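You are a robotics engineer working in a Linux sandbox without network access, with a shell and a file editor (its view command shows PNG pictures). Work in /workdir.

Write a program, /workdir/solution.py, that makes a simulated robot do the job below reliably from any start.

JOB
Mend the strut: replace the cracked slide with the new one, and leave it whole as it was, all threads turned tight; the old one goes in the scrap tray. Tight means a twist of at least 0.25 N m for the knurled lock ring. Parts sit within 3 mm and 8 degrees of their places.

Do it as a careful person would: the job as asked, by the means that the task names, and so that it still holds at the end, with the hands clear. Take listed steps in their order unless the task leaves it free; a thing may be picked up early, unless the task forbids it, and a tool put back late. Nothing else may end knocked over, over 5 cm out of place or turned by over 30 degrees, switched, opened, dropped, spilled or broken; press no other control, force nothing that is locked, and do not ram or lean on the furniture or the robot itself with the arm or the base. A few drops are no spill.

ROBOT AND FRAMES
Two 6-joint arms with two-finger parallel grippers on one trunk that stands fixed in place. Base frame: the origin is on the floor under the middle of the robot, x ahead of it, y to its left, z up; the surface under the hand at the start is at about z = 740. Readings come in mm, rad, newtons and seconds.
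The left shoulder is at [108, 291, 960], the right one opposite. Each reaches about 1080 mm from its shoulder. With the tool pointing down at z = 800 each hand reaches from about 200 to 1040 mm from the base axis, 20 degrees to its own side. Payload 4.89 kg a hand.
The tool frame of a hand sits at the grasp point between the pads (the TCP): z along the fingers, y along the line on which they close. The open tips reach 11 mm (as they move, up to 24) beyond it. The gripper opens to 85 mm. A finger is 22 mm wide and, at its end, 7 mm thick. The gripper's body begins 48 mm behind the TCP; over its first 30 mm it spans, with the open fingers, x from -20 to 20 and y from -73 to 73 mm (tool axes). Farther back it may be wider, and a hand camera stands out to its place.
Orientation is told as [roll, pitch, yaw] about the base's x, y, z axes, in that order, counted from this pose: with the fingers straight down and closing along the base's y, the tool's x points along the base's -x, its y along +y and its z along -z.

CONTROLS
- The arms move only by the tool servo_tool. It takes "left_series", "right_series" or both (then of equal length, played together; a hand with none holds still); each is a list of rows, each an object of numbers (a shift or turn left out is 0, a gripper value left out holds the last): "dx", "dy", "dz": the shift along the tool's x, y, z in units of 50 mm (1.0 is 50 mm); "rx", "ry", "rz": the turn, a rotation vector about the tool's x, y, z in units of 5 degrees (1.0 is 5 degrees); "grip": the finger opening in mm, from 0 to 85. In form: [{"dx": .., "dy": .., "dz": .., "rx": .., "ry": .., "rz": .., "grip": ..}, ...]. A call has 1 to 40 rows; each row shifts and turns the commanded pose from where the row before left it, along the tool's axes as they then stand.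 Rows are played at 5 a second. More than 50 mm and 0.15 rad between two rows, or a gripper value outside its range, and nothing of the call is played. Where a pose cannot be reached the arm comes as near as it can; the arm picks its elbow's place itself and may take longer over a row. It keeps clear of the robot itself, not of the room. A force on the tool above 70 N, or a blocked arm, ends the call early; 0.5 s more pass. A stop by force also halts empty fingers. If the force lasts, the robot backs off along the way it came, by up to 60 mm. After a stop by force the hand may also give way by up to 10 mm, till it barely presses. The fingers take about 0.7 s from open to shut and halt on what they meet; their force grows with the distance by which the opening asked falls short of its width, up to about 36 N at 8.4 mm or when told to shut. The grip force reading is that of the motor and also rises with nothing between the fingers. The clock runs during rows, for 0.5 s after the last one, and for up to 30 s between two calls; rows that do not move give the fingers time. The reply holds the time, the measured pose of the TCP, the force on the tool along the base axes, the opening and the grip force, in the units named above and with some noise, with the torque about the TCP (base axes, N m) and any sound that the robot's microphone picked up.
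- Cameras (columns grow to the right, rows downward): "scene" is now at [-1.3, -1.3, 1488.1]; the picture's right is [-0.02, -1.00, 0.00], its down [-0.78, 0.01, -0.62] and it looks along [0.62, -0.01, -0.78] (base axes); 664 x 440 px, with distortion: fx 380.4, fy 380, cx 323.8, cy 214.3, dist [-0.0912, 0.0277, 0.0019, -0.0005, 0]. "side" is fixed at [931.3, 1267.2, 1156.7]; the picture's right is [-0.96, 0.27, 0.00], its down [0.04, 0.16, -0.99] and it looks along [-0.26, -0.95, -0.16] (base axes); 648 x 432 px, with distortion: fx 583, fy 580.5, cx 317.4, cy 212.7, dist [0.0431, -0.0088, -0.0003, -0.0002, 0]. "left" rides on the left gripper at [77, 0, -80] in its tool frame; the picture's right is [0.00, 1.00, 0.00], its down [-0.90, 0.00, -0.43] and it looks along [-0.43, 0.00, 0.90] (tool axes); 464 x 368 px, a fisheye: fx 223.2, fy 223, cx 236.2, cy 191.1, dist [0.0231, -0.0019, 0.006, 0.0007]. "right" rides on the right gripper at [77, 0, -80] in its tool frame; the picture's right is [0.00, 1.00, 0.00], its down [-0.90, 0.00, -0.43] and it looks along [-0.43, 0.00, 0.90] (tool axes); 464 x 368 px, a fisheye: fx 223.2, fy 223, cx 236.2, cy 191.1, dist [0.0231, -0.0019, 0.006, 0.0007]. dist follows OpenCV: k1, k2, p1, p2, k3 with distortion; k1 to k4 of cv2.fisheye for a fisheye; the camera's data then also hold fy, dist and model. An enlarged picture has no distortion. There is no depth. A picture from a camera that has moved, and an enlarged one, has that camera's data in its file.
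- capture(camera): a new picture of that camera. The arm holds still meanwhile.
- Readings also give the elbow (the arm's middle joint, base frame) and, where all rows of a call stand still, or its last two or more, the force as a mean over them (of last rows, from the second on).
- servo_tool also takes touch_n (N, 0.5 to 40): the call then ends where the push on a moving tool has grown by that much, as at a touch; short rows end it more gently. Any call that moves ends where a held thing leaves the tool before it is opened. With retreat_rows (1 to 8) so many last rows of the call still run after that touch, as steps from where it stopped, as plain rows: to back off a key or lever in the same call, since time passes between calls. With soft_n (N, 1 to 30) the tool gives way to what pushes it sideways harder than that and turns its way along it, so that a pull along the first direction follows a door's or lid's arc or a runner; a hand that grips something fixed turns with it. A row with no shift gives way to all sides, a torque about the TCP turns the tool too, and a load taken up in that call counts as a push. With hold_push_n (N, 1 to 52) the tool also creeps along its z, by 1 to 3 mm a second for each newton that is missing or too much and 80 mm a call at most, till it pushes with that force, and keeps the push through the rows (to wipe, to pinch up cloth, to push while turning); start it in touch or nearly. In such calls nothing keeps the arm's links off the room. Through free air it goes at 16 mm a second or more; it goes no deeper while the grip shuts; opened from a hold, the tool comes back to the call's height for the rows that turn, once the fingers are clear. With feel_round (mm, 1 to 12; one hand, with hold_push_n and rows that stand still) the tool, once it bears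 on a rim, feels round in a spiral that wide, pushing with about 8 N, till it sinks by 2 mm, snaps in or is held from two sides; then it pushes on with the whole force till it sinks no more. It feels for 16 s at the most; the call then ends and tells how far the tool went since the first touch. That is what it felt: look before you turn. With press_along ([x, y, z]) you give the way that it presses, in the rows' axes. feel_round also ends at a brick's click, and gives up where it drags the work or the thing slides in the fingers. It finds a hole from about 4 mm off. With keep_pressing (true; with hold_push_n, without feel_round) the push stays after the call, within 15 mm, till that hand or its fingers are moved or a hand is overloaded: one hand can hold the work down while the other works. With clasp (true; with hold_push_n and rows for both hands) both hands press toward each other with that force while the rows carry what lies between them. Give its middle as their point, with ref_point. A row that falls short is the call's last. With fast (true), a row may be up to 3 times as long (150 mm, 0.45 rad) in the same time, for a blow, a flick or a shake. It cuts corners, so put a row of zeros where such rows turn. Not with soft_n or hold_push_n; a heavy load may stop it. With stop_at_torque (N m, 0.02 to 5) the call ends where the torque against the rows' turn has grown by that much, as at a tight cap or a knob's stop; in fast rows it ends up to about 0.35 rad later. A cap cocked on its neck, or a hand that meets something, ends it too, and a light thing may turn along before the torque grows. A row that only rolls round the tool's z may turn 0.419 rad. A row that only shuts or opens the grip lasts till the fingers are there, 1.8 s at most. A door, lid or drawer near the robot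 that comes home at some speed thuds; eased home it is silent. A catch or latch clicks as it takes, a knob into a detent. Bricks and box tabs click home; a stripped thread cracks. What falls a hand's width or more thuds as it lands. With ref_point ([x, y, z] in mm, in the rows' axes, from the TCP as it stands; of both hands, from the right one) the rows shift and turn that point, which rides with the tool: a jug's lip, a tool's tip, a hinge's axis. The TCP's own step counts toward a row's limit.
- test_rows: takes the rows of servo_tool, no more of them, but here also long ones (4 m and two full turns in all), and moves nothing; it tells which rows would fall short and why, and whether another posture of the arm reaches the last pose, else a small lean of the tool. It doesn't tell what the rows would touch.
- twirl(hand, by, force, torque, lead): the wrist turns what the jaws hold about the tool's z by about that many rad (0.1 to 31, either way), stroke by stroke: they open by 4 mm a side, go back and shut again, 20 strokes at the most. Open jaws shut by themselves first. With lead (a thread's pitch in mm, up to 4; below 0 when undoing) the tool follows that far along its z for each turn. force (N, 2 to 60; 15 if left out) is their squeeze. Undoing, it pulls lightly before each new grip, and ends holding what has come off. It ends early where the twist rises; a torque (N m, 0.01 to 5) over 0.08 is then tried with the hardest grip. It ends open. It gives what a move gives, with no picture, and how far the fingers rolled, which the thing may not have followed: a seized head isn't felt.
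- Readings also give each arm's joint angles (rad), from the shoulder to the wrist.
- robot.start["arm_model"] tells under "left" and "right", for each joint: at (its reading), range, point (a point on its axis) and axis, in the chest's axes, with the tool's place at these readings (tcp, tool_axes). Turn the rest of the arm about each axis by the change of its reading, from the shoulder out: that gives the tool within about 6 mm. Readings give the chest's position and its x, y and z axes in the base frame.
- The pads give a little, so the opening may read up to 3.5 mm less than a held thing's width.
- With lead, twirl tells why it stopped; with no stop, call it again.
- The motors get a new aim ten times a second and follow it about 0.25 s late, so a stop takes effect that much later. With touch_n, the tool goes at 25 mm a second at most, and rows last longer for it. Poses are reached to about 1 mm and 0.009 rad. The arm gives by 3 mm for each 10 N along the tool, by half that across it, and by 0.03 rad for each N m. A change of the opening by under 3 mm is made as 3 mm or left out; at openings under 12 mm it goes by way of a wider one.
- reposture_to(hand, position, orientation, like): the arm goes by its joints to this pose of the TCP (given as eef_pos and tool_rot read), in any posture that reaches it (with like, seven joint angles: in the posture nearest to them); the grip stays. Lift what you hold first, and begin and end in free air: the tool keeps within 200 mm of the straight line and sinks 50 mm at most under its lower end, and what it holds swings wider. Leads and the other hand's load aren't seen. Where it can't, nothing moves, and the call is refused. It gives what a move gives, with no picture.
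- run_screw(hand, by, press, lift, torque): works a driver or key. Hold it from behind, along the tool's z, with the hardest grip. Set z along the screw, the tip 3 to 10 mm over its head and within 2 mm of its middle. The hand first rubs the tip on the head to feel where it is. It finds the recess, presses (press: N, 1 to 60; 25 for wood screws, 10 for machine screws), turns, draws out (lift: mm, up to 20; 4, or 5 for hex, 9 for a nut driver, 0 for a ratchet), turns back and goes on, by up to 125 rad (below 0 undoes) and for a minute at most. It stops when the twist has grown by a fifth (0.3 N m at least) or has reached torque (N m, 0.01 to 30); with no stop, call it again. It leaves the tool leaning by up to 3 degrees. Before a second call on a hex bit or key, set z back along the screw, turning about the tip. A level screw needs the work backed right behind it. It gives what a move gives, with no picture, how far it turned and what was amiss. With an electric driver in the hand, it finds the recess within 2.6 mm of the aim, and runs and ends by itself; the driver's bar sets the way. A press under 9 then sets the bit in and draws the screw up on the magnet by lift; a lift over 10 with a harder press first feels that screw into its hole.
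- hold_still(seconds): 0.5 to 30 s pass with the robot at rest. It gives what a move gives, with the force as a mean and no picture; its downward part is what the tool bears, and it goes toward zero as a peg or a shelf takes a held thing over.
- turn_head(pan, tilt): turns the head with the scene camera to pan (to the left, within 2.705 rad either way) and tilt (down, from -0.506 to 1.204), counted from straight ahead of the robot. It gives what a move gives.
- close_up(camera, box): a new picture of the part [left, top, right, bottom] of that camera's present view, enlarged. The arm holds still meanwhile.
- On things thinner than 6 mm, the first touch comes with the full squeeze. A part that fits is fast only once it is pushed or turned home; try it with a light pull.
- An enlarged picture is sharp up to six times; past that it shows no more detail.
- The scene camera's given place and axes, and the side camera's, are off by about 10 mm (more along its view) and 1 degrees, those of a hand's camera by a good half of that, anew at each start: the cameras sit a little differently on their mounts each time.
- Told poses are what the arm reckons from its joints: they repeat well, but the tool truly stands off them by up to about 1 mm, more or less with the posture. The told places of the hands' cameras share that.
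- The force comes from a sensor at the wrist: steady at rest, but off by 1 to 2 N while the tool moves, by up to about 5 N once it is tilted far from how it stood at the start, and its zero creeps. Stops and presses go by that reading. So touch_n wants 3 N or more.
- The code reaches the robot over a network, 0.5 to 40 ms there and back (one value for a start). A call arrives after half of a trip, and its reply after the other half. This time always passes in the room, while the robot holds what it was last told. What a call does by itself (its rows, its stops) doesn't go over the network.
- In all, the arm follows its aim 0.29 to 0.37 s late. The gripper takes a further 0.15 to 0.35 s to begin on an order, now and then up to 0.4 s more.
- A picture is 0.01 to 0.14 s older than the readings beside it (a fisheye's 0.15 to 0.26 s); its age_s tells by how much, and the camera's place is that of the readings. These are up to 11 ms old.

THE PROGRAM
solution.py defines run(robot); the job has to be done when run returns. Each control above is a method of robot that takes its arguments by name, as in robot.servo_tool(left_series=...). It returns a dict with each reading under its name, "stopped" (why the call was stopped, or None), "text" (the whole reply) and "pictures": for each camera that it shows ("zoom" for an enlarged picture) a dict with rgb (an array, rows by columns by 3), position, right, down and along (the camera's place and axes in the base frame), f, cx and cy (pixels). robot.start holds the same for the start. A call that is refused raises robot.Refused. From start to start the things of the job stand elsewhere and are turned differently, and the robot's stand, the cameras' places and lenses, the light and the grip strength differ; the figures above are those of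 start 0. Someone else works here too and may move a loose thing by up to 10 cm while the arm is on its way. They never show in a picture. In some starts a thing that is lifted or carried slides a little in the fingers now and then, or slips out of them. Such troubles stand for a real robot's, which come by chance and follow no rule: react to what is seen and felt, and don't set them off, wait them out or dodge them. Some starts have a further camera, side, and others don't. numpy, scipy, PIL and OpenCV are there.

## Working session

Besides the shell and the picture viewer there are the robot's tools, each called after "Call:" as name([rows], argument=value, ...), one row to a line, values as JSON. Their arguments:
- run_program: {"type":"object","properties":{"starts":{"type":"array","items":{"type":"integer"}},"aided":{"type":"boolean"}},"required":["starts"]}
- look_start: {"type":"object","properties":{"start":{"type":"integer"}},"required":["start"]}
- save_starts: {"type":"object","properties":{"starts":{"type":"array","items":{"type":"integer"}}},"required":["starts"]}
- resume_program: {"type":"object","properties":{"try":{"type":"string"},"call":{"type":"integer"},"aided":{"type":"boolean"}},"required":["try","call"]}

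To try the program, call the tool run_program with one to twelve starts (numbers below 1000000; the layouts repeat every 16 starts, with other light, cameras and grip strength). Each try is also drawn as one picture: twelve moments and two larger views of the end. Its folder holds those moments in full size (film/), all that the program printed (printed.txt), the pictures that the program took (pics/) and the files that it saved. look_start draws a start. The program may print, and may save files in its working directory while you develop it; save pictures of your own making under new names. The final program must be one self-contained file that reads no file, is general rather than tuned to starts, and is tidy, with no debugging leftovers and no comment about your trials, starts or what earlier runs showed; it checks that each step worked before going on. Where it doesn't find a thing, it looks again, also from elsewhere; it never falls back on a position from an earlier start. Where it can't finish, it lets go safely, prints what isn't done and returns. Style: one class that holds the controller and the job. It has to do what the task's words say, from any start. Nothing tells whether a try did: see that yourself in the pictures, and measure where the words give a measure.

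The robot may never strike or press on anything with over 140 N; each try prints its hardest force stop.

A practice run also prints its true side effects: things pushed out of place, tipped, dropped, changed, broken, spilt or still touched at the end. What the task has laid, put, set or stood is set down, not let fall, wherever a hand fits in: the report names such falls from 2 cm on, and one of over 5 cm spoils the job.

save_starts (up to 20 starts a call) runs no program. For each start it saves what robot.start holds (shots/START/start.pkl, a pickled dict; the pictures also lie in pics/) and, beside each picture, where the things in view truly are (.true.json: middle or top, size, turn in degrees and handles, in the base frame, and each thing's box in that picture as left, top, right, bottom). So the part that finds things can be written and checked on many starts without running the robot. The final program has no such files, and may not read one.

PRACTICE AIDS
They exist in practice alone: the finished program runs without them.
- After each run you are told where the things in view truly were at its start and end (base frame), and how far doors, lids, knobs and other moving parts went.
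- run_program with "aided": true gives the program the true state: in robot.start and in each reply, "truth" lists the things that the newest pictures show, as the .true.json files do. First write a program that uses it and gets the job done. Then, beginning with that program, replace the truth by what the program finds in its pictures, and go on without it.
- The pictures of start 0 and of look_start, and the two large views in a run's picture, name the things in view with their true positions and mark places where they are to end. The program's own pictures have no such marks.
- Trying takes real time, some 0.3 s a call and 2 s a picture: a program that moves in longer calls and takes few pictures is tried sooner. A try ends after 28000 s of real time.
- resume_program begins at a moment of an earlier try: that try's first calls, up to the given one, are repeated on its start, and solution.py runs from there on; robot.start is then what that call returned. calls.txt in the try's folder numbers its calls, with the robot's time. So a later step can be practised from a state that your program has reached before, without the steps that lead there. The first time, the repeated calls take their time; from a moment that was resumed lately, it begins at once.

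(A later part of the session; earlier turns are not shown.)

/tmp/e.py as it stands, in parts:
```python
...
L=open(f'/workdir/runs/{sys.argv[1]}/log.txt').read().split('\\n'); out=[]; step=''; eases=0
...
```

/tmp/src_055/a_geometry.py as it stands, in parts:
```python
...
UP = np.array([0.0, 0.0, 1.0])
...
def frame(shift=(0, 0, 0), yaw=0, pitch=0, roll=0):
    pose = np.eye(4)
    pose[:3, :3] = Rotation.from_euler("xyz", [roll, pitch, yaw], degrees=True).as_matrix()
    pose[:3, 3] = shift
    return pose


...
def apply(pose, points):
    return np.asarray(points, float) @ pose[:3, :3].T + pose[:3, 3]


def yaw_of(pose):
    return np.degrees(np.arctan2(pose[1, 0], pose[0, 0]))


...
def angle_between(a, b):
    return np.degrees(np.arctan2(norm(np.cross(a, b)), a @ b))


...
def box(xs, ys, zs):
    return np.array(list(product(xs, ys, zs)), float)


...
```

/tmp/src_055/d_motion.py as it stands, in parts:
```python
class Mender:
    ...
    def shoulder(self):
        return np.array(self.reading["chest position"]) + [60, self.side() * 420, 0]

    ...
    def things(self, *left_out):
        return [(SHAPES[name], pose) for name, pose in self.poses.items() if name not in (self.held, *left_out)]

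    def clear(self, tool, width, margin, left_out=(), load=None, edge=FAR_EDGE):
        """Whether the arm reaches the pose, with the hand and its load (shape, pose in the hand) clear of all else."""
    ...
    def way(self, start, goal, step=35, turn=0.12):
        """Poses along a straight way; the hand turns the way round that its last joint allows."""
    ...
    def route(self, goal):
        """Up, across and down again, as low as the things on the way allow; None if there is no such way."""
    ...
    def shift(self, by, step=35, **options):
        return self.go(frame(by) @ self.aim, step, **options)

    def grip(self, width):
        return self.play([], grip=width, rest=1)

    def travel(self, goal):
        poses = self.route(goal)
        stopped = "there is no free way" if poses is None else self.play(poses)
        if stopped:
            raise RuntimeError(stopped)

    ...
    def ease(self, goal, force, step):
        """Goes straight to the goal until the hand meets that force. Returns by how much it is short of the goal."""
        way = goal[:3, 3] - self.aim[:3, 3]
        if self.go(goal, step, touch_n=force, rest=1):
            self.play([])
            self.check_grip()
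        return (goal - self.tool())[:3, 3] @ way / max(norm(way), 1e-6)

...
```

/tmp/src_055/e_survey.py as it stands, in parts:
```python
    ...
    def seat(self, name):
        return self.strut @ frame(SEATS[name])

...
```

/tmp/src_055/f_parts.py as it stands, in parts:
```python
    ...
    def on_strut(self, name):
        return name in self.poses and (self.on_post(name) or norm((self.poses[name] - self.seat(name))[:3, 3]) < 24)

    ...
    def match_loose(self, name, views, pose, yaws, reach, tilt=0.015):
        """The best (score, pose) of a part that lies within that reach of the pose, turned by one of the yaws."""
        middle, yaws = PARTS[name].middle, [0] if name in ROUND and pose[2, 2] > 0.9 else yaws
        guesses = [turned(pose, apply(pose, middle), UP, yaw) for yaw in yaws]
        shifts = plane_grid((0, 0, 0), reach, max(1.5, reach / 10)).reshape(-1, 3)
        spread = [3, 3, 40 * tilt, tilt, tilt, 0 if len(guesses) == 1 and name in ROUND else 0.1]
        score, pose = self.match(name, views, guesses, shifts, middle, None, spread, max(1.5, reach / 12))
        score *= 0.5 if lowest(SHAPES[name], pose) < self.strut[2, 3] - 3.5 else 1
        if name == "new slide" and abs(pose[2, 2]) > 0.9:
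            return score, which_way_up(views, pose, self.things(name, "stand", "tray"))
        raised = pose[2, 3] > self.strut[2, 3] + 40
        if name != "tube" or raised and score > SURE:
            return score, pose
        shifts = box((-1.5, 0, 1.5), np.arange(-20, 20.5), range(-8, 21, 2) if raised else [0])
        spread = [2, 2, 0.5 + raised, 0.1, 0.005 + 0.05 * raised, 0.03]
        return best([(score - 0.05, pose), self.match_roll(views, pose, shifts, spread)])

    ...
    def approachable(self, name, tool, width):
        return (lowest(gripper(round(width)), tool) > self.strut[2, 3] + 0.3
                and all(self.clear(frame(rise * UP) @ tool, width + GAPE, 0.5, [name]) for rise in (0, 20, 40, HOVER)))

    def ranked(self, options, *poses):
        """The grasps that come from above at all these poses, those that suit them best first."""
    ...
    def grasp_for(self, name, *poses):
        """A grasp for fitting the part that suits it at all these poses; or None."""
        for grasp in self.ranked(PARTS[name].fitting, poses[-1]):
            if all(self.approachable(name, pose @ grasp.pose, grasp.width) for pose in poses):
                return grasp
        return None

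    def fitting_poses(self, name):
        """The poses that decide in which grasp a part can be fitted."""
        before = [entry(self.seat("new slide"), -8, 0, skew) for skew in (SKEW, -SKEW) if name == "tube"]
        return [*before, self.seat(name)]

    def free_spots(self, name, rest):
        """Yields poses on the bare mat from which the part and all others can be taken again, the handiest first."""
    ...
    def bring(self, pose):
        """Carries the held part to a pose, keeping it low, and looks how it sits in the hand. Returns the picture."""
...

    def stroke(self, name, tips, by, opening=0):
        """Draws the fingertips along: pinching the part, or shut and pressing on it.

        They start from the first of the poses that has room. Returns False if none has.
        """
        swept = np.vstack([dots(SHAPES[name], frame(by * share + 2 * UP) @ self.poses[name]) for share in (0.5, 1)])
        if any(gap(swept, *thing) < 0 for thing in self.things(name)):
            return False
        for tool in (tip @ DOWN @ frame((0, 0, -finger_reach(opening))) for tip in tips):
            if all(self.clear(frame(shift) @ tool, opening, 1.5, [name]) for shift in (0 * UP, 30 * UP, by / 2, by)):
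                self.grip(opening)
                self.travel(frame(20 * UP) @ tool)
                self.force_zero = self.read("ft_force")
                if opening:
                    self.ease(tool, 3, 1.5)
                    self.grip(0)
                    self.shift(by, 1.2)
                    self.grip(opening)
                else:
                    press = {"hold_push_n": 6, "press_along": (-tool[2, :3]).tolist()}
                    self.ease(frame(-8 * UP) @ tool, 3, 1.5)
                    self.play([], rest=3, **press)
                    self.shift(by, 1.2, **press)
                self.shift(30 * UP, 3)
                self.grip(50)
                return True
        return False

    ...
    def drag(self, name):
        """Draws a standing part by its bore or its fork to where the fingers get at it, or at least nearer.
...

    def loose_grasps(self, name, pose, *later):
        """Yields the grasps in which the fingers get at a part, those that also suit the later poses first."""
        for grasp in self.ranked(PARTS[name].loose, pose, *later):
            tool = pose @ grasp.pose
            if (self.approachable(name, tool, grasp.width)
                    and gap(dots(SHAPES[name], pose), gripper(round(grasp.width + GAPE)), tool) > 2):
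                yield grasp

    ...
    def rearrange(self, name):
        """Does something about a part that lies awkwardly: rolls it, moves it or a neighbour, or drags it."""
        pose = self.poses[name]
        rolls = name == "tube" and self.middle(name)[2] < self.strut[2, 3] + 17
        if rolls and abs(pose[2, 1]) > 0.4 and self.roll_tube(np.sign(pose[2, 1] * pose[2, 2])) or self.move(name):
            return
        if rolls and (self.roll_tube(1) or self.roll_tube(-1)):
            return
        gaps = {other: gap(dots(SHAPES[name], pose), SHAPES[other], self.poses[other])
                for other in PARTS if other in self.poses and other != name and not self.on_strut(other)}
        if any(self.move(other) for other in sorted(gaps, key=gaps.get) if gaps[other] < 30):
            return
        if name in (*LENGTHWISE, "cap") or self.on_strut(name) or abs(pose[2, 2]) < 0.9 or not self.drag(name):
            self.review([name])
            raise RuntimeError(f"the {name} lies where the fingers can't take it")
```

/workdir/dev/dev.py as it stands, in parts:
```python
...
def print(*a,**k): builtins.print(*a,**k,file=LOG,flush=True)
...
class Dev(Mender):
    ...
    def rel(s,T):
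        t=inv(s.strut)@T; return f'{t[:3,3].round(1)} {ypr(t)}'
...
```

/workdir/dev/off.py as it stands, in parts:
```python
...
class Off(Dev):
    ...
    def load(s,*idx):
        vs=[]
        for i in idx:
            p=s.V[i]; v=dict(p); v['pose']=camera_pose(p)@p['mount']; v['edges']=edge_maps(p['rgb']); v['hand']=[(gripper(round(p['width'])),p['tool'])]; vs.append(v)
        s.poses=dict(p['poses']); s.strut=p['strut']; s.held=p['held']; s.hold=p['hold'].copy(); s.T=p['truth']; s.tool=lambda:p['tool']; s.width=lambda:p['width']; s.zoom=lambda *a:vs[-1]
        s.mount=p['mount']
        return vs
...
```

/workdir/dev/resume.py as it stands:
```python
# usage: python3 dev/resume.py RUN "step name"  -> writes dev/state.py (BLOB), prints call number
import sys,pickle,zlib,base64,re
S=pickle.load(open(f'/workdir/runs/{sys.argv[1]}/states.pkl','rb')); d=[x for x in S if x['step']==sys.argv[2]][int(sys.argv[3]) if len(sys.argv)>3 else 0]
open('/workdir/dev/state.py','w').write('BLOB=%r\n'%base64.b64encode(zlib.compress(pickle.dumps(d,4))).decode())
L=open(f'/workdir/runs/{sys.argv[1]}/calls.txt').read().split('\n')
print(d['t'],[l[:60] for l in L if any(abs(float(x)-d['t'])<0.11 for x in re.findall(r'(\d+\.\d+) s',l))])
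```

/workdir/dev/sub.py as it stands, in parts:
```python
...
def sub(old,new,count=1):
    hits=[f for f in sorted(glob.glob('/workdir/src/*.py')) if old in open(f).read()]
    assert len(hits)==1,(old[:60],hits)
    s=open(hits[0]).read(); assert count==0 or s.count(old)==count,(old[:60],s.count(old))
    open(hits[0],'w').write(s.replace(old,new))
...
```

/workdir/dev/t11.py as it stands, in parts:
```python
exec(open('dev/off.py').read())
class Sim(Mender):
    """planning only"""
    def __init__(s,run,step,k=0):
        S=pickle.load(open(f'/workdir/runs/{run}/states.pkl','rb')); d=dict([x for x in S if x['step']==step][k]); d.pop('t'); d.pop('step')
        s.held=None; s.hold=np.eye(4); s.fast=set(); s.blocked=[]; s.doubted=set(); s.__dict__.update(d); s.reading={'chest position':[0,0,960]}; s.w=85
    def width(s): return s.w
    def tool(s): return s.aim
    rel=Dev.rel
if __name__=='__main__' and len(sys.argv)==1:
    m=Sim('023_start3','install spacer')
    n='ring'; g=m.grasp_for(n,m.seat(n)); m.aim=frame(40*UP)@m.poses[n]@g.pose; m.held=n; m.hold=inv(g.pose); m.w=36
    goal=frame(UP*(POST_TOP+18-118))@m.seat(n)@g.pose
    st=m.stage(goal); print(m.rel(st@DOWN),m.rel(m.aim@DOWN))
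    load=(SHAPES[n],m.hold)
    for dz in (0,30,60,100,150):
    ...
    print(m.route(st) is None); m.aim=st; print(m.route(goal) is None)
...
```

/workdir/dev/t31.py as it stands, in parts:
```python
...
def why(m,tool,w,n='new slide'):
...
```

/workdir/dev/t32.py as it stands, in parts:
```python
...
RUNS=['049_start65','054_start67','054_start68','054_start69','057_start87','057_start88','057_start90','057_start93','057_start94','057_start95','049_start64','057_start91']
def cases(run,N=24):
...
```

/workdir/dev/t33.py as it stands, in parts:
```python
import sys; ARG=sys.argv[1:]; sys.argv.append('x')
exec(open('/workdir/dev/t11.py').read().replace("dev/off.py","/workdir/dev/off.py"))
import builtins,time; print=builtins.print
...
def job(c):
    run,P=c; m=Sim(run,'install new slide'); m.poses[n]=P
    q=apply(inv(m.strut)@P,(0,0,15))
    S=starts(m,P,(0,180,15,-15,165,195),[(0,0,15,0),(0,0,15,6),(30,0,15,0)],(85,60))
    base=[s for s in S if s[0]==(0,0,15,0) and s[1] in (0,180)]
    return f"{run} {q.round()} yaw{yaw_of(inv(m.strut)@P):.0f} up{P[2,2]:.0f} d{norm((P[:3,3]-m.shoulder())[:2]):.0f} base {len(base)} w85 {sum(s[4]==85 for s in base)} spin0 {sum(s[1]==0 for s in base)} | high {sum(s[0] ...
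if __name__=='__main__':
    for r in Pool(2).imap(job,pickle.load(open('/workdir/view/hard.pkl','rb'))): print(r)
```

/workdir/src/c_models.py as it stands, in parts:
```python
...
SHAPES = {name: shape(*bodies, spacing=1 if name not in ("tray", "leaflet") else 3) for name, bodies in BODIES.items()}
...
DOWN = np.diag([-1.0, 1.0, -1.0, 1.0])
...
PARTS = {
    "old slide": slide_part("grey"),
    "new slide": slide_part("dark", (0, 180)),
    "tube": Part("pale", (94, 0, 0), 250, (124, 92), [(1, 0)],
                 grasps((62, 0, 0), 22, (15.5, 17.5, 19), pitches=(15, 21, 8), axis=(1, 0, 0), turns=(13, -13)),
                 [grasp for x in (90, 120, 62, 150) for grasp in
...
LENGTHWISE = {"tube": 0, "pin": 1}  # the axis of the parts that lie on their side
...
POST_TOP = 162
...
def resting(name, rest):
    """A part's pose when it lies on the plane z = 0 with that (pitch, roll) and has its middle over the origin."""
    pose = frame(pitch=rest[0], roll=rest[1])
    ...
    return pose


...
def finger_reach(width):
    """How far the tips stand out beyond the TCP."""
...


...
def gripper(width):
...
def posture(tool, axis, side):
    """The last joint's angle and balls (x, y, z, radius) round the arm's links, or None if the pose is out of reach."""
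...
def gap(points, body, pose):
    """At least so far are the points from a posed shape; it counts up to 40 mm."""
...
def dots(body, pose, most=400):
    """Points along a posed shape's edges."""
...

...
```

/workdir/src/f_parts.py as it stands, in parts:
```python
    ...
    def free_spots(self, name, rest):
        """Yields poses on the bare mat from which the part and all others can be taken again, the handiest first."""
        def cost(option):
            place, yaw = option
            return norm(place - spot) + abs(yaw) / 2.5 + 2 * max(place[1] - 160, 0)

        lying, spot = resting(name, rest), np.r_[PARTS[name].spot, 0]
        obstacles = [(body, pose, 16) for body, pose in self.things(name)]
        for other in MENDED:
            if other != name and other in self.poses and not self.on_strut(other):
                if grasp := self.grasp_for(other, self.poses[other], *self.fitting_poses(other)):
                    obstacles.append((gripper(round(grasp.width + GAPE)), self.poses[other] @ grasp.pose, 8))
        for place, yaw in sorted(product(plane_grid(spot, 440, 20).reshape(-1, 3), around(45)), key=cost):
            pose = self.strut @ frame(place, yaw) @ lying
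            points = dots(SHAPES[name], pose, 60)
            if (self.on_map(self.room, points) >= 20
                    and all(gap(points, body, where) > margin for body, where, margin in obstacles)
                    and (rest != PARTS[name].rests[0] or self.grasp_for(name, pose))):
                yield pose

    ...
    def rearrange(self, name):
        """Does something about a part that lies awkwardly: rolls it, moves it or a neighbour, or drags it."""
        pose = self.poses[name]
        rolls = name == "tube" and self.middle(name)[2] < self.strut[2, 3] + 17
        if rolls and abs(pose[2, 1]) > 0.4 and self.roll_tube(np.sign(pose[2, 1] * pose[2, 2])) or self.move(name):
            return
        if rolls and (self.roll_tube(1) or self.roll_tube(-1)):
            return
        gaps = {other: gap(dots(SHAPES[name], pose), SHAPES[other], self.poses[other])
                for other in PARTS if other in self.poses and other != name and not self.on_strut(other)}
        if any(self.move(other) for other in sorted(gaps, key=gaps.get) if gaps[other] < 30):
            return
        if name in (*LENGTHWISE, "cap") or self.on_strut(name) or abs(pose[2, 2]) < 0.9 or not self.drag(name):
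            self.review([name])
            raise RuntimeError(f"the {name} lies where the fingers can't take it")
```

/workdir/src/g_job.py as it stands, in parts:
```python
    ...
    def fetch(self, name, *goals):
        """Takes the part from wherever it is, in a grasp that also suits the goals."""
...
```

```bash
cd /workdir && cp -r src /tmp/src_057 && cat dev/sub.py && cat > /tmp/ed.py <<'EOF'
exec(open('dev/sub.py').read())
s=open('src/f_parts.py').read()
a=s.index('    def stroke(self'); b=s.index('    def loose_grasps(')
new='''    def can_draw(self, name, tools, width, by):
        """The first of the poses from which the hand has room to draw a part that far over the mat; or None."""
        swept = np.vstack([dots(SHAPES[name], frame(by * share + 2 * UP) @ self.poses[name]) for share in (0.5, 1)])
        for tool in tools if all(gap(swept, *thing) > 0 for thing in self.things(name)) else ():
            shifts = (0 * UP, by, by / 2, 35 * UP, by + 35 * UP)
            if all(self.clear(frame(shift) @ tool, width, 1.5, [name]) for shift in shifts):
                return tool
        return None

    def roll_tube(self, way):
        """Rolls the tube a little to its left (1) or right (-1) under the shut fingertips. Returns whether it could."""
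        pose = self.poses["tube"]
        across = frame(yaw=yaw_of(pose))[:3, 1] * 13 * way
        tools = [frame(apply(pose, (x, 0, 0)) + (radius + finger_reach(0)) * UP - across / 3, yaw_of(pose) + yaw) @ DOWN
                 for x, radius in ((70, 11), (33, 13.8), (110, 11)) for yaw in (90, -90, 0, 180)]
        tool, press = self.can_draw("tube", tools, 0, across), {"hold_push_n": 6}
        if tool is None:
            return False
        self.grip(0)
        self.travel(frame(20 * UP) @ tool)
        self.force_zero = self.read("ft_force")
        self.ease(frame(-8 * UP) @ tool, 3, 1.5)
        self.play([], rest=3, **press)
        self.shift(across, 1.2, **press)
        self.shift(30 * UP, 3)
        self.grip(50)
        self.poses["tube"] = frame(across / 2) @ pose @ frame(roll=-30 * way)
        self.review(["tube"])
        return True

    def tow(self, name):
        """Pinches a part in any way and draws it to where the fingers can take it, or at least nearer.

        Returns False if it can't.
        """
        pose, width = self.poses[name], 72
        points = apply(pose, PARTS[name].middle * box((0, 1, 2.2), [1], [1]))
        outward = np.degrees(np.arctan2(*(points[1] - self.shoulder())[1::-1]))
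        tips = product((0, 15, -15), (0, 6), points, range(15, 58, 4), range(-72, 73, 8), (0, 180))
        tools = (frame(point + rise * UP, outward + yaw, -lean) @ frame((0, 0, finger_reach(30)), half + slant) @ DOWN
                 for slant, rise, point, lean, yaw, half in tips)
        tools = [tool for tool in tools if self.clear(tool, 20, 1.5, [name])
                 and gap(dots(SHAPES[name], pose), gripper(width), tool) > 2]
        ways = [frame(yaw=outward + turn)[:3, 0] * -far for far in (60, 25) for turn in (0, 25, -25, 50, -50, 75, -75)]
        for by in sorted(ways, key=lambda by: not any(self.loose_grasps(name, frame(by) @ pose))):
            tool = self.can_draw(name, tools, width, by)
            if tool is not None:
                self.grip(width)
                self.travel(frame(35 * UP) @ tool)
                self.force_zero = self.read("ft_force")
                if self.ease(tool, 5, 3) < 3:
                    self.grip(0)
                    self.ease(frame(by + UP) @ tool, 8, 3)
                    self.poses[name] = frame((self.tool() - tool)[:3, 3] * [1, 1, 0]) @ pose
                    self.grip(width)
                self.shift(35 * UP, 5)
                self.review([name])
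                return True
        return False

'''
s=s[:a]+new+s[b:]
s=s.replace('''        if name in (*LENGTHWISE, "cap") or self.on_strut(name) or abs(pose[2, 2]) < 0.9 or not self.drag(name):''','''        if self.on_strut(name) or not self.tow(name):''').replace("moves it or a neighbour, or drags it.","moves it or a neighbour, or tows it.")
open('src/f_parts.py','w').write(s)
EOF
python3 /tmp/ed.py && cat > dev/t34.py <<'EOF'
import sys; ARG=sys.argv[1:]; sys.argv.append('x')
exec(open('/workdir/dev/t11.py').read().replace("dev/off.py","/workdir/dev/off.py"))
import builtins,time; print=builtins.print
from multiprocessing import Pool
n='new slide'
class S2(Sim):
    def play(s,poses,grip=None,rest=2,**o):
        if poses: s.aim=poses[-1]
        if grip is not None: s.w=grip
    def read(s,x): return np.zeros(3)
    def review(s,*a): pass
    def can_draw(s,n,tools,w,by):
        t=super().can_draw(n,tools,w,by)
        if t is not None: s.L.append(f'[{len(tools)} lean{angle_between(t[:3,2],-UP):.0f} slant{abs(angle_between(t[:3,1],UP)-90):.0f} at{apply(inv(s.poses[n])@t,(0,0,23.5)).round()} by{(s.strut[:3,:3].T@by)[:2].round()}]')
        return t
def job(c):
    run,P=c; m=S2(run,'install new slide'); m.poses[n]=P; m.L=[]
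    q=apply(inv(m.strut)@P,(0,0,15)); t0=time.process_time(); r='STUCK'
    try:
        for k in range(5):
            if any(m.loose_grasps(n,m.poses[n])): r='ok'; break
            if not m.tow(n): r='NONE'; break
    except RuntimeError as e: r='ERR '+str(e)
    return f"{r} {run} {q.round()} yaw{yaw_of(inv(m.strut)@P):.0f} up{P[2,2]:.0f} d{norm((P[:3,3]-m.shoulder())[:2]):.0f} {time.process_time()-t0:.1f}s "+' '.join(m.L)
if __name__=='__main__':
    for r in Pool(2).imap(job,pickle.load(open('/workdir/view/hard.pkl','rb'))): print(r)
EOF
time python3 dev/t34.py
```

```text
import glob
def sub(old,new,count=1):
    hits=[f for f in sorted(glob.glob('/workdir/src/*.py')) if old in open(f).read()]
    assert len(hits)==1,(old[:60],hits)
    s=open(hits[0]).read(); assert count==0 or s.count(old)==count,(old[:60],s.count(old))
    open(hits[0],'w').write(s.replace(old,new))
def redef(name,new):
    """replace a whole def (method or function) by new text"""
    import re
    for f in sorted(glob.glob('/workdir/src/*.py')):
        L=open(f).read().split('\n')
        for i,l in enumerate(L):
            m=re.match(r'( *)def '+name+r'\(',l)
            if m and len(m[1])==len(new.lstrip('\n'))-len(new.lstrip()) or (m and not new.strip()):
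                j=i+1
                while j<len(L) and (not L[j].strip() or len(L[j])-len(L[j].lstrip())>len(m[1])): j+=1
                k=j
                while not L[k-1].strip(): k-=1
                L[i:(k if new.strip() else j)]=new.strip('\n').split('\n') if new.strip() else []
                open(f,'w').write('\n'.join(L)); return
    raise KeyError(name)
ok 049_start65 [409.  43.  15.] yaw157 up1 d1064 4.3s [114 lean43 slant0 at[13.  0. 21.] by[-58. -16.]]
ok 049_start65 [329. -42.  17.] yaw-167 up0 d968 7.9s [617 lean19 slant0 at[13.  0. 15.] by[-49. -35.]]
NONE 049_start65 [391. -63.  15.] yaw-59 up1 d1025 2.9s 
ok 049_start65 [400.  40.  15.] yaw155 up1 d1054 3.3s [197 lean43 slant0 at[ 0.  0. 21.] by[-58. -16.]]
ok 049_start65 [403.   6.  15.] yaw150 up1 d1049 5.1s [134 lean31 slant0 at[29.  0. 21.] by[-58. -14.]]
ok 049_start65 [412.  -7.  15.] yaw153 up1 d1055 4.7s [49 lean35 slant0 at[29.  0. 21.] by[-59. -13.]]
NONE 049_start65 [406.  20.  15.] yaw-73 up1 d1055 2.5s 
ok 054_start67 [495. -22.  14.] yaw-169 up1 d1066 2.9s [206 lean43 slant0 at[ 0. -0. 15.] by[-60.  -0.]]
ok 054_start67 [ 477. -128.   15.] yaw-172 up1 d1053 3.7s [36 lean39 slant0 at[29. -0. 15.] by[-60.   6.]]
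ok 054_start67 [ 465. -125.   15.] yaw78 up1 d1040 2.8s [7 lean43 slant0 at[13.  0. 21.] by[-60.   5.]]
ok 054_start67 [486. -25.  16.] yaw4 up0 d1056 7.4s [51 lean39 slant0 at[-0.  0. 15.] by[-60.  -0.]] [1041 lean19 slant0 at[-0.  0. 15.] by[-60.  -0.]]
ok 054_start68 [470. 137.  15.] yaw-72 up1 d1061 3.9s [88 lean39 slant0 at[13. -0. 15.] by[-59. -11.]]
NONE 054_start68 [481. 186.  15.] yaw-68 up1 d1083 1.7s 
ok 054_start68 [499.  34.  17.] yaw77 up0 d1060 1.7s [5 lean47 slant0 at[-1.  6. 15.] by[-60.  -7.]]
ok 054_start68 [487.  36.  15.] yaw-68 up1 d1062 3.5s [60 lean43 slant0 at[-0. -0. 15.] by[-60.  -6.]]
NONE 054_start68 [487. 122.  15.] yaw-68 up1 d1076 1.8s 
ok 054_start68 [477. 142.  15.] yaw-69 up1 d1070 3.5s [32 lean43 slant0 at[13. -0. 15.] by[-59. -12.]]
ok 054_start68 [485. 124.  15.] yaw-130 up1 d1073 2.8s [222 lean47 slant0 at[ 0. -0. 15.] by[-59. -11.]]
ok 054_start68 [453.  23.  17.] yaw153 up0 d1020 6.9s [899 lean27 slant0 at[ 0.  0. 15.] by[-60.  -6.]]
ok 057_start88 [398.  89.  15.] yaw-157 up1 d1082 3.9s [139 lean35 slant0 at[29. -0. 15.] by[-59.  -9.]]
ok 057_start88 [380. -16.  15.] yaw-13 up1 d1053 3.5s [59 lean35 slant0 at[-0. -0. 15.] by[-60.  -3.]]
ok 057_start88 [400.  40.  15.] yaw-161 up1 d1078 4.5s [122 lean35 slant0 at[29. -0. 21.] by[-60.  -6.]]
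ok 057_start88 [395.  67.  15.] yaw-27 up1 d1075 2.7s [44 lean47 slant0 at[-0. -0. 21.] by[-57.  18.]]
ok 057_start88 [376.  37.  17.] yaw-84 up0 d1069 4.6s [106 lean35 slant0 at[-1.  6. 15.] by[-60.  -6.]]
ok 057_start90 [344. 168.  16.] yaw-112 up0 d1053 5.7s [556 lean31 slant0 at[ 0.  0. 15.] by[-56. -22.]]
NONE 057_start93 [386.  94.  15.] yaw-68 up1 d1090 1.9s 
ok 057_start93 [350. 141.  15.] yaw174 up1 d1068 5.1s [180 lean31 slant0 at[29.  0. 15.] by[-57. -18.]]
NONE 057_start93 [369. -12.  15.] yaw-71 up1 d1051 3.1s 
ok 057_start93 [356.  -9.  15.] yaw179 up1 d1039 5.9s [82 lean23 slant6 at[29. -0. 21.] by[-46.  39.]]
ok 057_start93 [357.  77.  17.] yaw-178 up0 d1054 6.0s [204 lean27 slant0 at[29.  0. 15.] by[-49.  35.]]
ok 057_start93 [329. -12.  15.] yaw-73 up1 d1012 7.5s [70 lean27 slant0 at[-0. -0. 21.] by[-24.  55.]]
ok 057_start93 [347.  97.  15.] yaw147 up1 d1052 6.1s [199 lean31 slant0 at[29.  0. 15.] by[-58. -16.]]
ok 057_start93 [354.  79.  15.] yaw-67 up1 d1055 5.0s [68 lean39 slant9 at[-0. -0. 21.] by[-58. -14.]]
ok 057_start93 [377.  91.  15.] yaw106 up1 d1080 6.0s [4 lean51 slant12 at[13.  0. 21.] by[-24.  -7.]] [55 lean39 slant0 at[13.  0. 15.] by[-59.  10.]]
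ok 057_start93 [323. -22.  15.] yaw-69 up1 d1004 12.7s [94 lean23 slant0 at[-0. -0. 21.] by[-24.  55.]] [180 lean19 slant0 at[13. -0. 15.] by[-27.  54.]]
NONE 057_start93 [295. -16.  17.] yaw-55 up0 d991 14.0s [280 lean23 slant0 at[-0.  0. 15.] by[-13. -21.]]
ok 057_start93 [380.  57.  15.] yaw-67 up1 d1075 5.2s [1 lean55 slant12 at[-0. -0. 21.] by[-24.  -5.]] [68 lean35 slant9 at[-0. -0. 21.] by[-58.  14.]]
ok 057_start93 [345.  11.  15.] yaw-75 up1 d1031 5.8s [51 lean35 slant0 at[-0. -0. 15.] by[-25.  54.]]
NONE 057_start93 [389.  44.  15.] yaw44 up1 d1081 1.7s 
NONE 057_start93 [383.  71.  15.] yaw-72 up1 d1081 1.8s 
ok 057_start93 [339. 117.  17.] yaw39 up0 d1045 9.2s [119 lean35 slant0 at[-0.  0. 15.] by[-58. -17.]] [828 lean19 slant0 at[-0.  0. 15.] by[-50.  33.]]
ok 057_start93 [365.  42.  15.] yaw-73 up1 d1057 4.4s [32 lean39 slant9 at[-0. -0. 21.] by[-47.  38.]]
ok 057_start94 [425. -85.  18.] yaw-52 up0 d992 8.2s [1801 lean19 slant0 at[-0.  0. 15.] by[-43.  41.]]
ERR there is no free way 049_start64 [ 253. -160.   16.] yaw14 up1 d950 15.4s [995 lean23 slant0 at[13.  0. 15.] by[-32.  51.]]
real	1m59.182s
user	3m44.452s
sys	0m0.092s
```

```bash
cd /workdir && cat > dev/t35.py <<'EOF'
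# planning-only run of fetch + bring for a displaced slide
import sys; ARG=sys.argv[1:]; sys.argv.append('x')
exec(open('/workdir/dev/t32.py').read().split("def job(")[0].replace("ARG=sys.argv[1:];",""))
import time
n='new slide'
class S2(Sim):
    def play(s,poses,grip=None,rest=2,**o):
        if poses: s.aim=poses[-1]
        if grip is not None: s.w=grip or s.gw
    gw=20
    def read(s,x): return np.zeros(3)
    def review(s,*a): pass
    def sight(s,*a): return True
    def close_look(s,*a): return None
    def look_in_hand(s): return []
    def lower(s,pose,force=3): s.aim=pose@inv(s.hold); return 0
    def take(s,name,g): s.gw=g.width; s.L.append('take'); return super().take(name,g)
    def tow(s,name): s.L.append('tow'); return super().tow(name)
    def travel(s,goal):
        try: super().travel(goal)
        except RuntimeError:
            import traceback
            s.L.append('NOWAY '+'/'.join(f.name for f in traceback.extract_stack()[-4:-1])+' '+s.rel(s.aim@DOWN)+' -> '+s.rel(goal@DOWN)); raise
Sim0=Sim; Sim=S2
def job(run):
    out=[]; C=Counter()
    for m,P,q in cases(run,int(ARG[0])):
        m.L=[]; m.held=None; m.blocked=[]; m.w=85
        if not hasattr(m,'aim0'): m.aim0=m.aim; m.P0=dict(m.poses)
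        m.aim=m.aim0; m.poses=dict(m.P0); m.poses[n]=P; r='FAIL'
        for k in range(3):
            try:
                m.fetch(n,*m.fitting_poses(n)); m.bring(frame(UP*(POST_TOP+20-52))@m.seat(n)); r='ok'; break
            except RuntimeError as e:
                m.L.append(str(e)[:30])
                if m.held: break
                if "can't take" in str(e): r='NONE'; break
        C[r]+=1
        if r=='FAIL' or k: out.append(f"  {r} {q.round()} yaw{yaw_of(inv(m.strut)@P):.0f} up{P[2,2]:.0f} "+' | '.join(m.L[:7]))
    return '\n'.join([f'{run} {dict(C)}']+out)
if __name__=='__main__':
    for r in Pool(2).imap(job,RUNS): print(r,flush=True)
EOF
time timeout 560 python3 dev/t35.py 24
```

```text
049_start65 {'ok': 22, 'NONE': 2}
054_start67 {'ok': 24}
054_start68 {'ok': 22, 'NONE': 2}
054_start69 {'ok': 24}
057_start87 {'ok': 24}
057_start88 {'ok': 24}
057_start90 {'ok': 24}
real	9m20.008s
user	0m1.260s
sys	0m0.071s
```

```bash
cd /workdir && pkill -f t35.py; sed -i 's/for r in Pool(2).imap(job,RUNS): print(r,flush=True)/for r in Pool(2).imap_unordered(job,RUNS[int(ARG[1]):]): print(r,flush=True)/' dev/t35.py && sed -i "s/        C\[r\]+=1/        C[r]+=1; dt=time.process_time()-t0\n        if dt>25: print('slow',run,q.round(),round(dt),r,m.L[:5],flush=True)/; s/m.L=\[\]; m.held=None/t0=time.process_time(); m.L=[]; m.held=None/" dev/t35.py && time timeout 570 python3 dev/t35.py 24 7
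```

```text
057_start94 {'ok': 24}
057_start95 {'ok': 24}
slow 057_start93 [266. 150.  15.] 104 FAIL ['take', 'take', 'take', 'take', 'take']
slow 049_start64 [ 266. -157.    1.] 53 FAIL ['tow', 'NOWAY rearrange/tow/tow [-296.6   13.1  139.6] [-90.   0.  -0.] -> [ 270.6 -149.2   72.3] [58.1 23.   0. ]', 'there is no free way', 'tow', 'NOWAY rearrange/tow/tow [-296.6   13.1  139.6] [-90.   0.  -0.] -> [ 270.6 -149.2   72.3] [58.1 23.   0. ]']
049_start64 {'ok': 23, 'FAIL': 1}
  FAIL [ 266. -157.    1.] yaw14 up1 tow | NOWAY rearrange/tow/tow [-296.6   13.1  139.6] [-90.   0.  -0.] -> [ 270.6 -149.2   72.3] [58.1 23.   0. ] | there is no free way | tow | NOWAY rearrange/tow/tow [-296.6   13.1  139.6] [-90.   0.  -0.] -> [ 270.6 -149.2   72.3] [58.1 23.   0. ] | there is no free way | tow
057_start91 {'ok': 24}
slow 057_start93 [344.  62.  15.] 105 FAIL ['tow', 'take', 'take', 'take', 'take']
slow 057_start93 [340. 136.  14.] 105 FAIL ['tow', 'tow', 'take', 'take', 'take']
057_start93 {'ok': 16, 'NONE': 5, 'FAIL': 3}
  FAIL [266. 150.  15.] yaw99 up0 take | take | take | take | take | take | take
  FAIL [344.  62.  15.] yaw-178 up0 tow | take | take | take | take | take | take
  FAIL [340. 136.  14.] yaw39 up0 tow | tow | take | take | take | take | take
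real	8m7.148s
user	12m11.365s
sys	0m0.218s
```

```bash
cd /workdir && pkill -f t35.py; cat > dev/t36.py <<'EOF'
import sys
src=open('/workdir/dev/t35.py').read().split("def job(run)")[0]
exec(src)
m=S2('057_start93','install new slide'); m.L=[]
print({k:m.rel(v) for k,v in m.poses.items()})
P=m.strut@frame((266,150,0),99)@resting(n,(9.5,90)); m.poses[n]=P
for k in range(3):
    t0=time.process_time()
    P=m.poses[n]
    part=PARTS[n]
    print('at',m.rel(P),'present',np.argmax([resting(n, rest)[2, :3] @ P[2, :3] for rest in part.rests]))
    spots=list(islice(m.free_spots(n,(0,0)),80)); print(' upright spots',len(spots),round(time.process_time()-t0,1))
    G=list(m.loose_grasps(n,P,resting(n,(0,0)))); print(' grasps',len(G),[ (m.rel(P@g.pose@DOWN),g.width) for g in G[:6]])
    print(' ranked',[(m.rel(P@g.pose@DOWN),g.width) for g in m.ranked(part.loose,P,resting(n,(0,0)))[:6]])
    m.rearrange(n)
EOF
timeout 300 python3 dev/t36.py
```

```text
{'stand': '[ 0.  0. -0.] [0. 0. 0.]', 'leaflet': '[  60.8 -113.7    0.3] [12.9 -0.  -0. ]', 'old slide': '[-287.7   -8.7    4.7] [-0.2  0.2 -0.2]', 'tube': '[29.8 91.3 16.1] [  0.3   0.8 -13.3]', 'pin': '[-30.   90.    7.5] [0. 0. 0.]', 'spacer': '[-92.  100.    0.1] [0. 0. 0.]', 'collar': '[120.  152.    0.1] [0. 0. 0.]', 'ring': '[ 40.  152.    0.1] [0. 0. 0.]', 'cap': '[-62. 160.  -0.] [0. 0. 0.]', 'tray': '[-274.9   -8.8   -0. ] [178.4   0.    0. ]', 'new slide': '[322.7  52.3  -0.1] [-70.3   0.5  -0.2]'}
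at [253.2 135.   16.8] [99.   9.5 90. ] present 1
 upright spots 80 2.3
 grasps 0 []
 ranked [('[282.  152.5  26.3] [12.4 53.9  4.2]', 61), ('[282.  152.5  26.3] [-167.6  -53.9   -4.2]', 61), ('[276.4 151.8  22.2] [12.4 53.9  4.2]', 61), ('[276.4 151.8  22.2] [-167.6  -53.9   -4.2]', 61), ('[279.2 151.9  29.4] [11.2 42.   3.4]', 61), ('[279.2 151.9  29.4] [-168.8  -42.    -3.4]', 61)]
at [155.  137.2  16.8] [90.   9.5 90. ] present 1
 upright spots 80 2.0
 grasps 0 []
 ranked [('[186.2 150.   26.3] [ 3.4 53.9  4.2]', 61), ('[186.2 150.   26.3] [-176.6  -53.9   -4.2]', 61), ('[180.5 150.2  22.2] [ 3.4 53.9  4.2]', 61), ('[180.5 150.2  22.2] [-176.6  -53.9   -4.2]', 61), ('[183.4 149.8  29.4] [ 2.2 42.   3.4]', 61), ('[183.4 149.8  29.4] [-177.8  -42.    -3.4]', 61)]
at [155.  137.2  16.8] [90.   9.5 90. ] present 1
 upright spots 80 2.1
 grasps 0 []
 ranked [('[186.2 150.   26.3] [ 3.4 53.9  4.2]', 61), ('[186.2 150.   26.3] [-176.6  -53.9   -4.2]', 61), ('[180.5 150.2  22.2] [ 3.4 53.9  4.2]', 61), ('[180.5 150.2  22.2] [-176.6  -53.9   -4.2]', 61), ('[183.4 149.8  29.4] [ 2.2 42.   3.4]', 61), ('[183.4 149.8  29.4] [-177.8  -42.    -3.4]', 61)]
```

```bash
cd /workdir && cat > /tmp/ed.py <<'EOF'
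exec(open('dev/sub.py').read())
sub('''        lying, spot = resting(name, rest), np.r_[PARTS[name].spot, 0]
        obstacles''','''        part, lying = PARTS[name], resting(name, rest)
        spot, onward = np.r_[part.spot, 0], part.fitting
        if rest != part.rests[0]:
            onward = self.ranked(part.loose, lying, resting(name, part.rests[0]))[:12] or part.loose
        obstacles''')
sub('''                    and (rest != PARTS[name].rests[0] or self.grasp_for(name, pose))):''','''                    and any(self.approachable(name, pose @ grasp.pose, grasp.width) for grasp in onward)):''')
EOF
python3 /tmp/ed.py; timeout 300 python3 dev/t36.py | cut -c1-200
cat > dev/t37.py <<'EOF'
import sys
exec(open('/workdir/dev/t35.py').read().split("def job(run)")[0])
exec("def why"+open('/workdir/dev/t31.py').read().split("def why")[1].split("if __name__")[0])
m=S2('049_start64','install new slide'); m.L=[]; m.w=72
m.poses[n]=m.strut@frame((253,-160,0),14)
goal=m.strut@frame((270.6,-149.2,72.3),58.1,23)@DOWN
print(m.rel(m.poses['leaflet']))
for r in (0,30,60,100,150,210,280):
    g=frame(r*UP)@goal
    print(r,[m.clear(g,72,mg,edge=-np.inf) for mg in (1,6,12)],why(m,g,72), m.posture(g) and round(m.posture(g)[0],2))
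for r in (100,210):
  for p in m.way(frame(r*UP)@m.aim,frame(r*UP)@goal,60): print(r,m.rel(p@DOWN),m.clear(p,72,12,edge=-np.inf),why(m,p,72),m.posture(p) and round(m.posture(p)[0],2))
EOF
python3 dev/t37.py
```

```text
{'stand': '[ 0.  0. -0.] [0. 0. 0.]', 'leaflet': '[  60.8 -113.7    0.3] [12.9 -0.  -0. ]', 'old slide': '[-287.7   -8.7    4.7] [-0.2  0.2 -0.2]', 'tube': '[29.8 91.3 16.1] [  0.3   0.8 -13.3]', 'pin
at [253.2 135.   16.8] [99.   9.5 90. ] present 1
 upright spots 80 2.0
 grasps 0 []
 ranked [('[282.  152.5  26.3] [12.4 53.9  4.2]', 61), ('[282.  152.5  26.3] [-167.6  -53.9   -4.2]', 61), ('[276.4 151.8  22.2] [12.4 53.9  4.2]', 61), ('[276.4 151.8  22.2] [-167.6  -53.9   -4.2]', 
at [-162.8  165.    16.8] [ 0.   9.5 90. ] present 1
 upright spots 80 1.9
 grasps 16 [('[-150.   133.8   26.3] [-86.6  53.9   4.2]', 61), ('[-149.8  139.5   22.2] [-86.6  53.9   4.2]', 61), ('[-150.2  136.6   29.4] [-87.8  42.    3.4]', 61), ('[-150.2  136.6   29.4] [ 92.2 
 ranked [('[-150.   133.8   26.3] [-86.6  53.9   4.2]', 61), ('[-150.   133.8   26.3] [ 93.4 -53.9  -4.2]', 61), ('[-149.8  139.5   22.2] [-86.6  53.9   4.2]', 61), ('[-149.8  139.5   22.2] [ 93.4 -53
at [-163.   150.     0.1] [0. 0. 0.] present 0
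 upright spots 80 1.9
 grasps 277 [('[-163.   150.    35.1] [0. 0. 0.]', 33.6), ('[-163.   150.    35.1] [180.   0.   0.]', 33.6), ('[-163.   150.    35.1] [13.  0.  0.]', 33.6), ('[-163.   150.    35.1] [-13.   0.   0.]',
 ranked [('[-163.   150.    35.1] [0. 0. 0.]', 33.6), ('[-163.   150.    35.1] [180.   0.   0.]', 33.6), ('[-163.   150.    35.1] [13.  0.  0.]', 33.6), ('[-163.   150.    35.1] [-167.    0.    0.]', 
[   8.5 -131.8    0.8] [1.6 0.  0. ]
0 [True, True, False] [] -1.79
30 [True, True, True] [] -1.79
60 [False, False, False] R None
100 [False, False, False] R None
150 [False, False, False] R None
210 [False, False, False] R None
280 [False, False, False] R None
100 [-270.8    5.7  236.6] [-83.3  -0.8  -0.7] True [] 0.05
100 [-245.    -1.7  233.5] [-76.5  -1.5  -1.5] True [] -0.02
100 [-219.2   -9.1  230.5] [-69.8  -1.9  -2.5] True [] -0.1
100 [-193.4  -16.5  227.4] [-63.   -2.2  -3.6] True [] -0.18
100 [-167.6  -23.9  224.3] [-56.3  -2.1  -4.8] True [] -0.26
100 [-141.9  -31.2  221.3] [-49.5  -1.9  -6. ] True [] -0.34
100 [-116.1  -38.6  218.2] [-42.8  -1.4  -7.2] True [] -0.42
100 [-90.3 -46.  215.1] [-36.1  -0.6  -8.3] True [] -0.5
100 [-64.5 -53.4 212.1] [-29.5   0.4  -9.4] True [] -0.58
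100 [-38.7 -60.7 209. ] [-22.8   1.7 -10.3] True [] -0.67
100 [-13.  -68.1 206. ] [-16.3   3.1 -11.1] True [] -0.76
100 [ 12.8 -75.5 202.9] [ -9.7   4.8 -11.6] True [] -0.84
100 [ 38.6 -82.9 199.8] [ -3.2   6.6 -11.9] True [] -0.93
100 [ 64.4 -90.2 196.8] [  3.3   8.6 -11.9] True [] -1.02
100 [ 90.2 -97.6 193.7] [  9.9  10.6 -11.6] True [] -1.12
100 [ 115.9 -105.   190.7] [ 16.5  12.7 -11. ] True [] -1.21
100 [ 141.7 -112.4  187.6] [ 23.1  14.7 -10.1] True [] -1.3
100 [ 167.5 -119.8  184.5] [29.9 16.7 -8.8] True [] -1.4
100 [ 193.3 -127.1  181.5] [36.7 18.6 -7.1] True [] -1.5
100 [ 219.1 -134.5  178.4] [43.7 20.3 -5.1] True [] -1.59
100 [ 244.8 -141.9  175.4] [50.8 21.8 -2.7] True [] -1.69
100 [ 270.6 -149.3  172.3] [58.1 23.  -0. ] False R None
210 [-270.7    5.6  346.6] [-83.3  -0.8  -0.7] True [] 0.05
210 [-244.9   -1.8  343.5] [-76.5  -1.5  -1.5] True [] -0.02
210 [-219.2   -9.2  340.5] [-69.8  -1.9  -2.5] True [] -0.1
210 [-193.4  -16.5  337.4] [-63.   -2.2  -3.6] True [] -0.18
210 [-167.6  -23.9  334.3] [-56.3  -2.1  -4.8] True [] -0.26
210 [-141.8  -31.3  331.3] [-49.5  -1.9  -6. ] True [] -0.34
210 [-116.   -38.7  328.2] [-42.8  -1.4  -7.2] True [] -0.42
210 [-90.3 -46.  325.1] [-36.1  -0.6  -8.3] True [] -0.5
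210 [-64.5 -53.4 322.1] [-29.5   0.4  -9.4] True [] -0.58
210 [-38.7 -60.8 319. ] [-22.8   1.7 -10.3] True [] -0.67
210 [-12.9 -68.2 316. ] [-16.3   3.1 -11.1] True [] -0.76
210 [ 12.9 -75.6 312.9] [ -9.7   4.8 -11.6] True [] -0.84
210 [ 38.6 -82.9 309.8] [ -3.2   6.6 -11.9] True [] -0.93
210 [ 64.4 -90.3 306.8] [  3.3   8.6 -11.9] True [] -1.02
210 [ 90.2 -97.7 303.7] [  9.9  10.6 -11.6] True [] -1.12
210 [ 116.  -105.1  300.7] [ 16.5  12.7 -11. ] True [] -1.21
210 [ 141.8 -112.4  297.6] [ 23.1  14.7 -10.1] True [] -1.3
210 [ 167.5 -119.8  294.5] [29.9 16.7 -8.8] True [] -1.4
210 [ 193.3 -127.2  291.5] [36.7 18.6 -7.1] True [] -1.5
210 [ 219.1 -134.6  288.4] [43.7 20.3 -5.1] False R None
210 [ 244.9 -141.9  285.4] [50.8 21.8 -2.7] False R None
210 [ 270.7 -149.3  282.3] [58.1 23.  -0. ] False R None
```

```bash
cd /workdir && cat > /tmp/ed.py <<'EOF'
exec(open('dev/sub.py').read())
s=open('src/f_parts.py').read()
a=s.index('    def can_draw(self'); b=s.index('    def loose_grasps(')
new='''    def drawing(self, name, tools, width, by):
        """Yields those of the poses from which the hand has room to draw a part that far over the mat."""
        swept = np.vstack([dots(SHAPES[name], frame(by * share + 2 * UP) @ self.poses[name]) for share in (0.5, 1)])
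        shifts = (0 * UP, by, by / 2, 35 * UP, by + 35 * UP)
        for tool in tools if all(gap(swept, *thing) > 0 for thing in self.things(name)) else ():
            if all(self.clear(frame(shift) @ tool, width, 1.5, [name]) for shift in shifts):
                yield tool

    def roll_tube(self, way):
        """Rolls the tube a little to its left (1) or right (-1) under the shut fingertips. Returns whether it could."""
        pose, press = self.poses["tube"], {"hold_push_n": 6}
        across = frame(yaw=yaw_of(pose))[:3, 1] * 13 * way
        tools = [frame(apply(pose, (x, 0, 0)) + (top + finger_reach(0)) * UP - across / 3, yaw_of(pose) + yaw) @ DOWN
                 for x, top in ((70, 11), (33, 13.8), (110, 11)) for yaw in (90, -90, 0, 180)]
        tool = next(self.drawing("tube", tools, 0, across), None)
        if tool is None:
            return False
        self.grip(0)
        self.travel(frame(20 * UP) @ tool)
        self.force_zero = self.read("ft_force")
        self.ease(frame(-8 * UP) @ tool, 3, 1.5)
        self.play([], rest=3, **press)
        self.shift(across, 1.2, **press)
        self.shift(30 * UP, 3)
        self.grip(50)
        self.poses["tube"] = frame(across / 2) @ pose @ frame(roll=-30 * way)
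        self.review(["tube"])
        return True

    def tow(self, name, width=72):
        """Pinches a part in any way and draws it to where the fingers can take it, or at least nearer.

        Returns False if it can't.
        """
        pose = self.poses[name]
        points = apply(pose, PARTS[name].middle * box((0, 1, 2.2), [1], [1]))
        outward = np.degrees(np.arctan2(*(points[1] - self.shoulder())[1::-1]))
        tips = product((0, 15, -15), (0, 6), points, (31, 39, 23, 35, 43, 27, 47, 51, 55), range(-72, 73, 8), (0, 180))
        tools = (frame(point + rise * UP, outward + yaw, -lean) @ frame((0, 0, finger_reach(30)), half + slant) @ DOWN
                 for slant, rise, point, lean, yaw, half in tips)
        tools = [tool for tool in tools
                 if self.clear(tool, 20, 1.5, [name]) and gap(dots(SHAPES[name], pose), gripper(width), tool) > 2]
        ways = [frame(yaw=outward + turn)[:3, 0] * -far for far in (60, 25) for turn in (0, 25, -25, 50, -50, 75, -75)]
        self.grip(width)
        for by in sorted(ways, key=lambda by: not any(self.loose_grasps(name, frame(by) @ pose))):
            for tool in islice(self.drawing(name, tools, width, by), 8):
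                poses = self.route(frame(35 * UP) @ tool)
                if poses is not None and not self.play(poses):
                    self.force_zero = self.read("ft_force")
                    if self.ease(tool, 5, 3) < 3:
                        self.grip(0)
                        self.ease(frame(by + UP) @ tool, 8, 3)
                        self.poses[name] = frame((self.tool() - tool)[:3, 3] * [1, 1, 0]) @ pose
                        self.grip(width)
                    self.shift(35 * UP, 5)
                    self.review([name])
                    return True
        return False

'''
open('src/f_parts.py','w').write(s[:a]+new+s[b:])
EOF
python3 /tmp/ed.py; awk 'length>120' src/*.py
python3 - <<'EOF'
s=open('/workdir/dev/t34.py').read()
a=s.index('    def can_draw'); b=s.index('def job')
s=s[:a]+'''    def drawing(s,n,tools,w,by):
        for t in super().drawing(n,tools,w,by):
            s.L.append(f'[{len(tools)} lean{angle_between(t[:3,2],-UP):.0f} sl{abs(angle_between(t[:3,1],UP)-90):.0f} at{apply(inv(s.poses[n])@t,(0,0,23.5)).round()} by{(s.strut[:3,:3].T@by)[:2].round()}]'); yield t
'''+s[b:]
open('/workdir/dev/t34.py','w').write(s)
EOF
time timeout 500 python3 dev/t34.py | cut -c1-220 | awk '!/^ok/ || NR>40'; python3 dev/resume.py 057_start93 "install new slide"
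```

```text
NONE 049_start65 [391. -63.  15.] yaw-59 up1 d1025 3.1s 
NONE 049_start65 [406.  20.  15.] yaw-73 up1 d1055 2.7s 
NONE 054_start68 [481. 186.  15.] yaw-68 up1 d1083 1.6s 
NONE 054_start68 [487. 122.  15.] yaw-68 up1 d1076 1.7s 
NONE 057_start93 [386.  94.  15.] yaw-68 up1 d1090 1.7s 
NONE 057_start93 [369. -12.  15.] yaw-71 up1 d1051 2.8s 
NONE 057_start93 [295. -16.  17.] yaw-55 up0 d991 12.4s [195 lean23 sl0 at[-0.  0. 15.] by[-13. -21.]]
NONE 057_start93 [389.  44.  15.] yaw44 up1 d1081 1.8s 
NONE 057_start93 [383.  71.  15.] yaw-72 up1 d1081 1.8s 
ok 057_start93 [339. 117.  17.] yaw39 up0 d1045 9.3s [119 lean35 sl0 at[-0.  0. 15.] by[-58. -17.]] [758 lean23 sl0 at[-0.  0. 15.] by[-50.  33.]]
ok 057_start93 [365.  42.  15.] yaw-73 up1 d1057 4.5s [32 lean39 sl9 at[-0. -0. 21.] by[-47.  38.]]
ok 057_start94 [425. -85.  18.] yaw-52 up0 d992 8.9s [1739 lean31 sl0 at[-0.  0. 15.] by[-43.  41.]]
ok 049_start64 [ 253. -160.   16.] yaw14 up1 d950 10.6s [925 lean31 sl0 at[13.  0. 15.] by[-32.  51.]]
371.2 ['190 371.2 s servo_tool', '191 371.2 s close_up']
real	1m50.653s
user	3m33.194s
sys	0m0.095s
```

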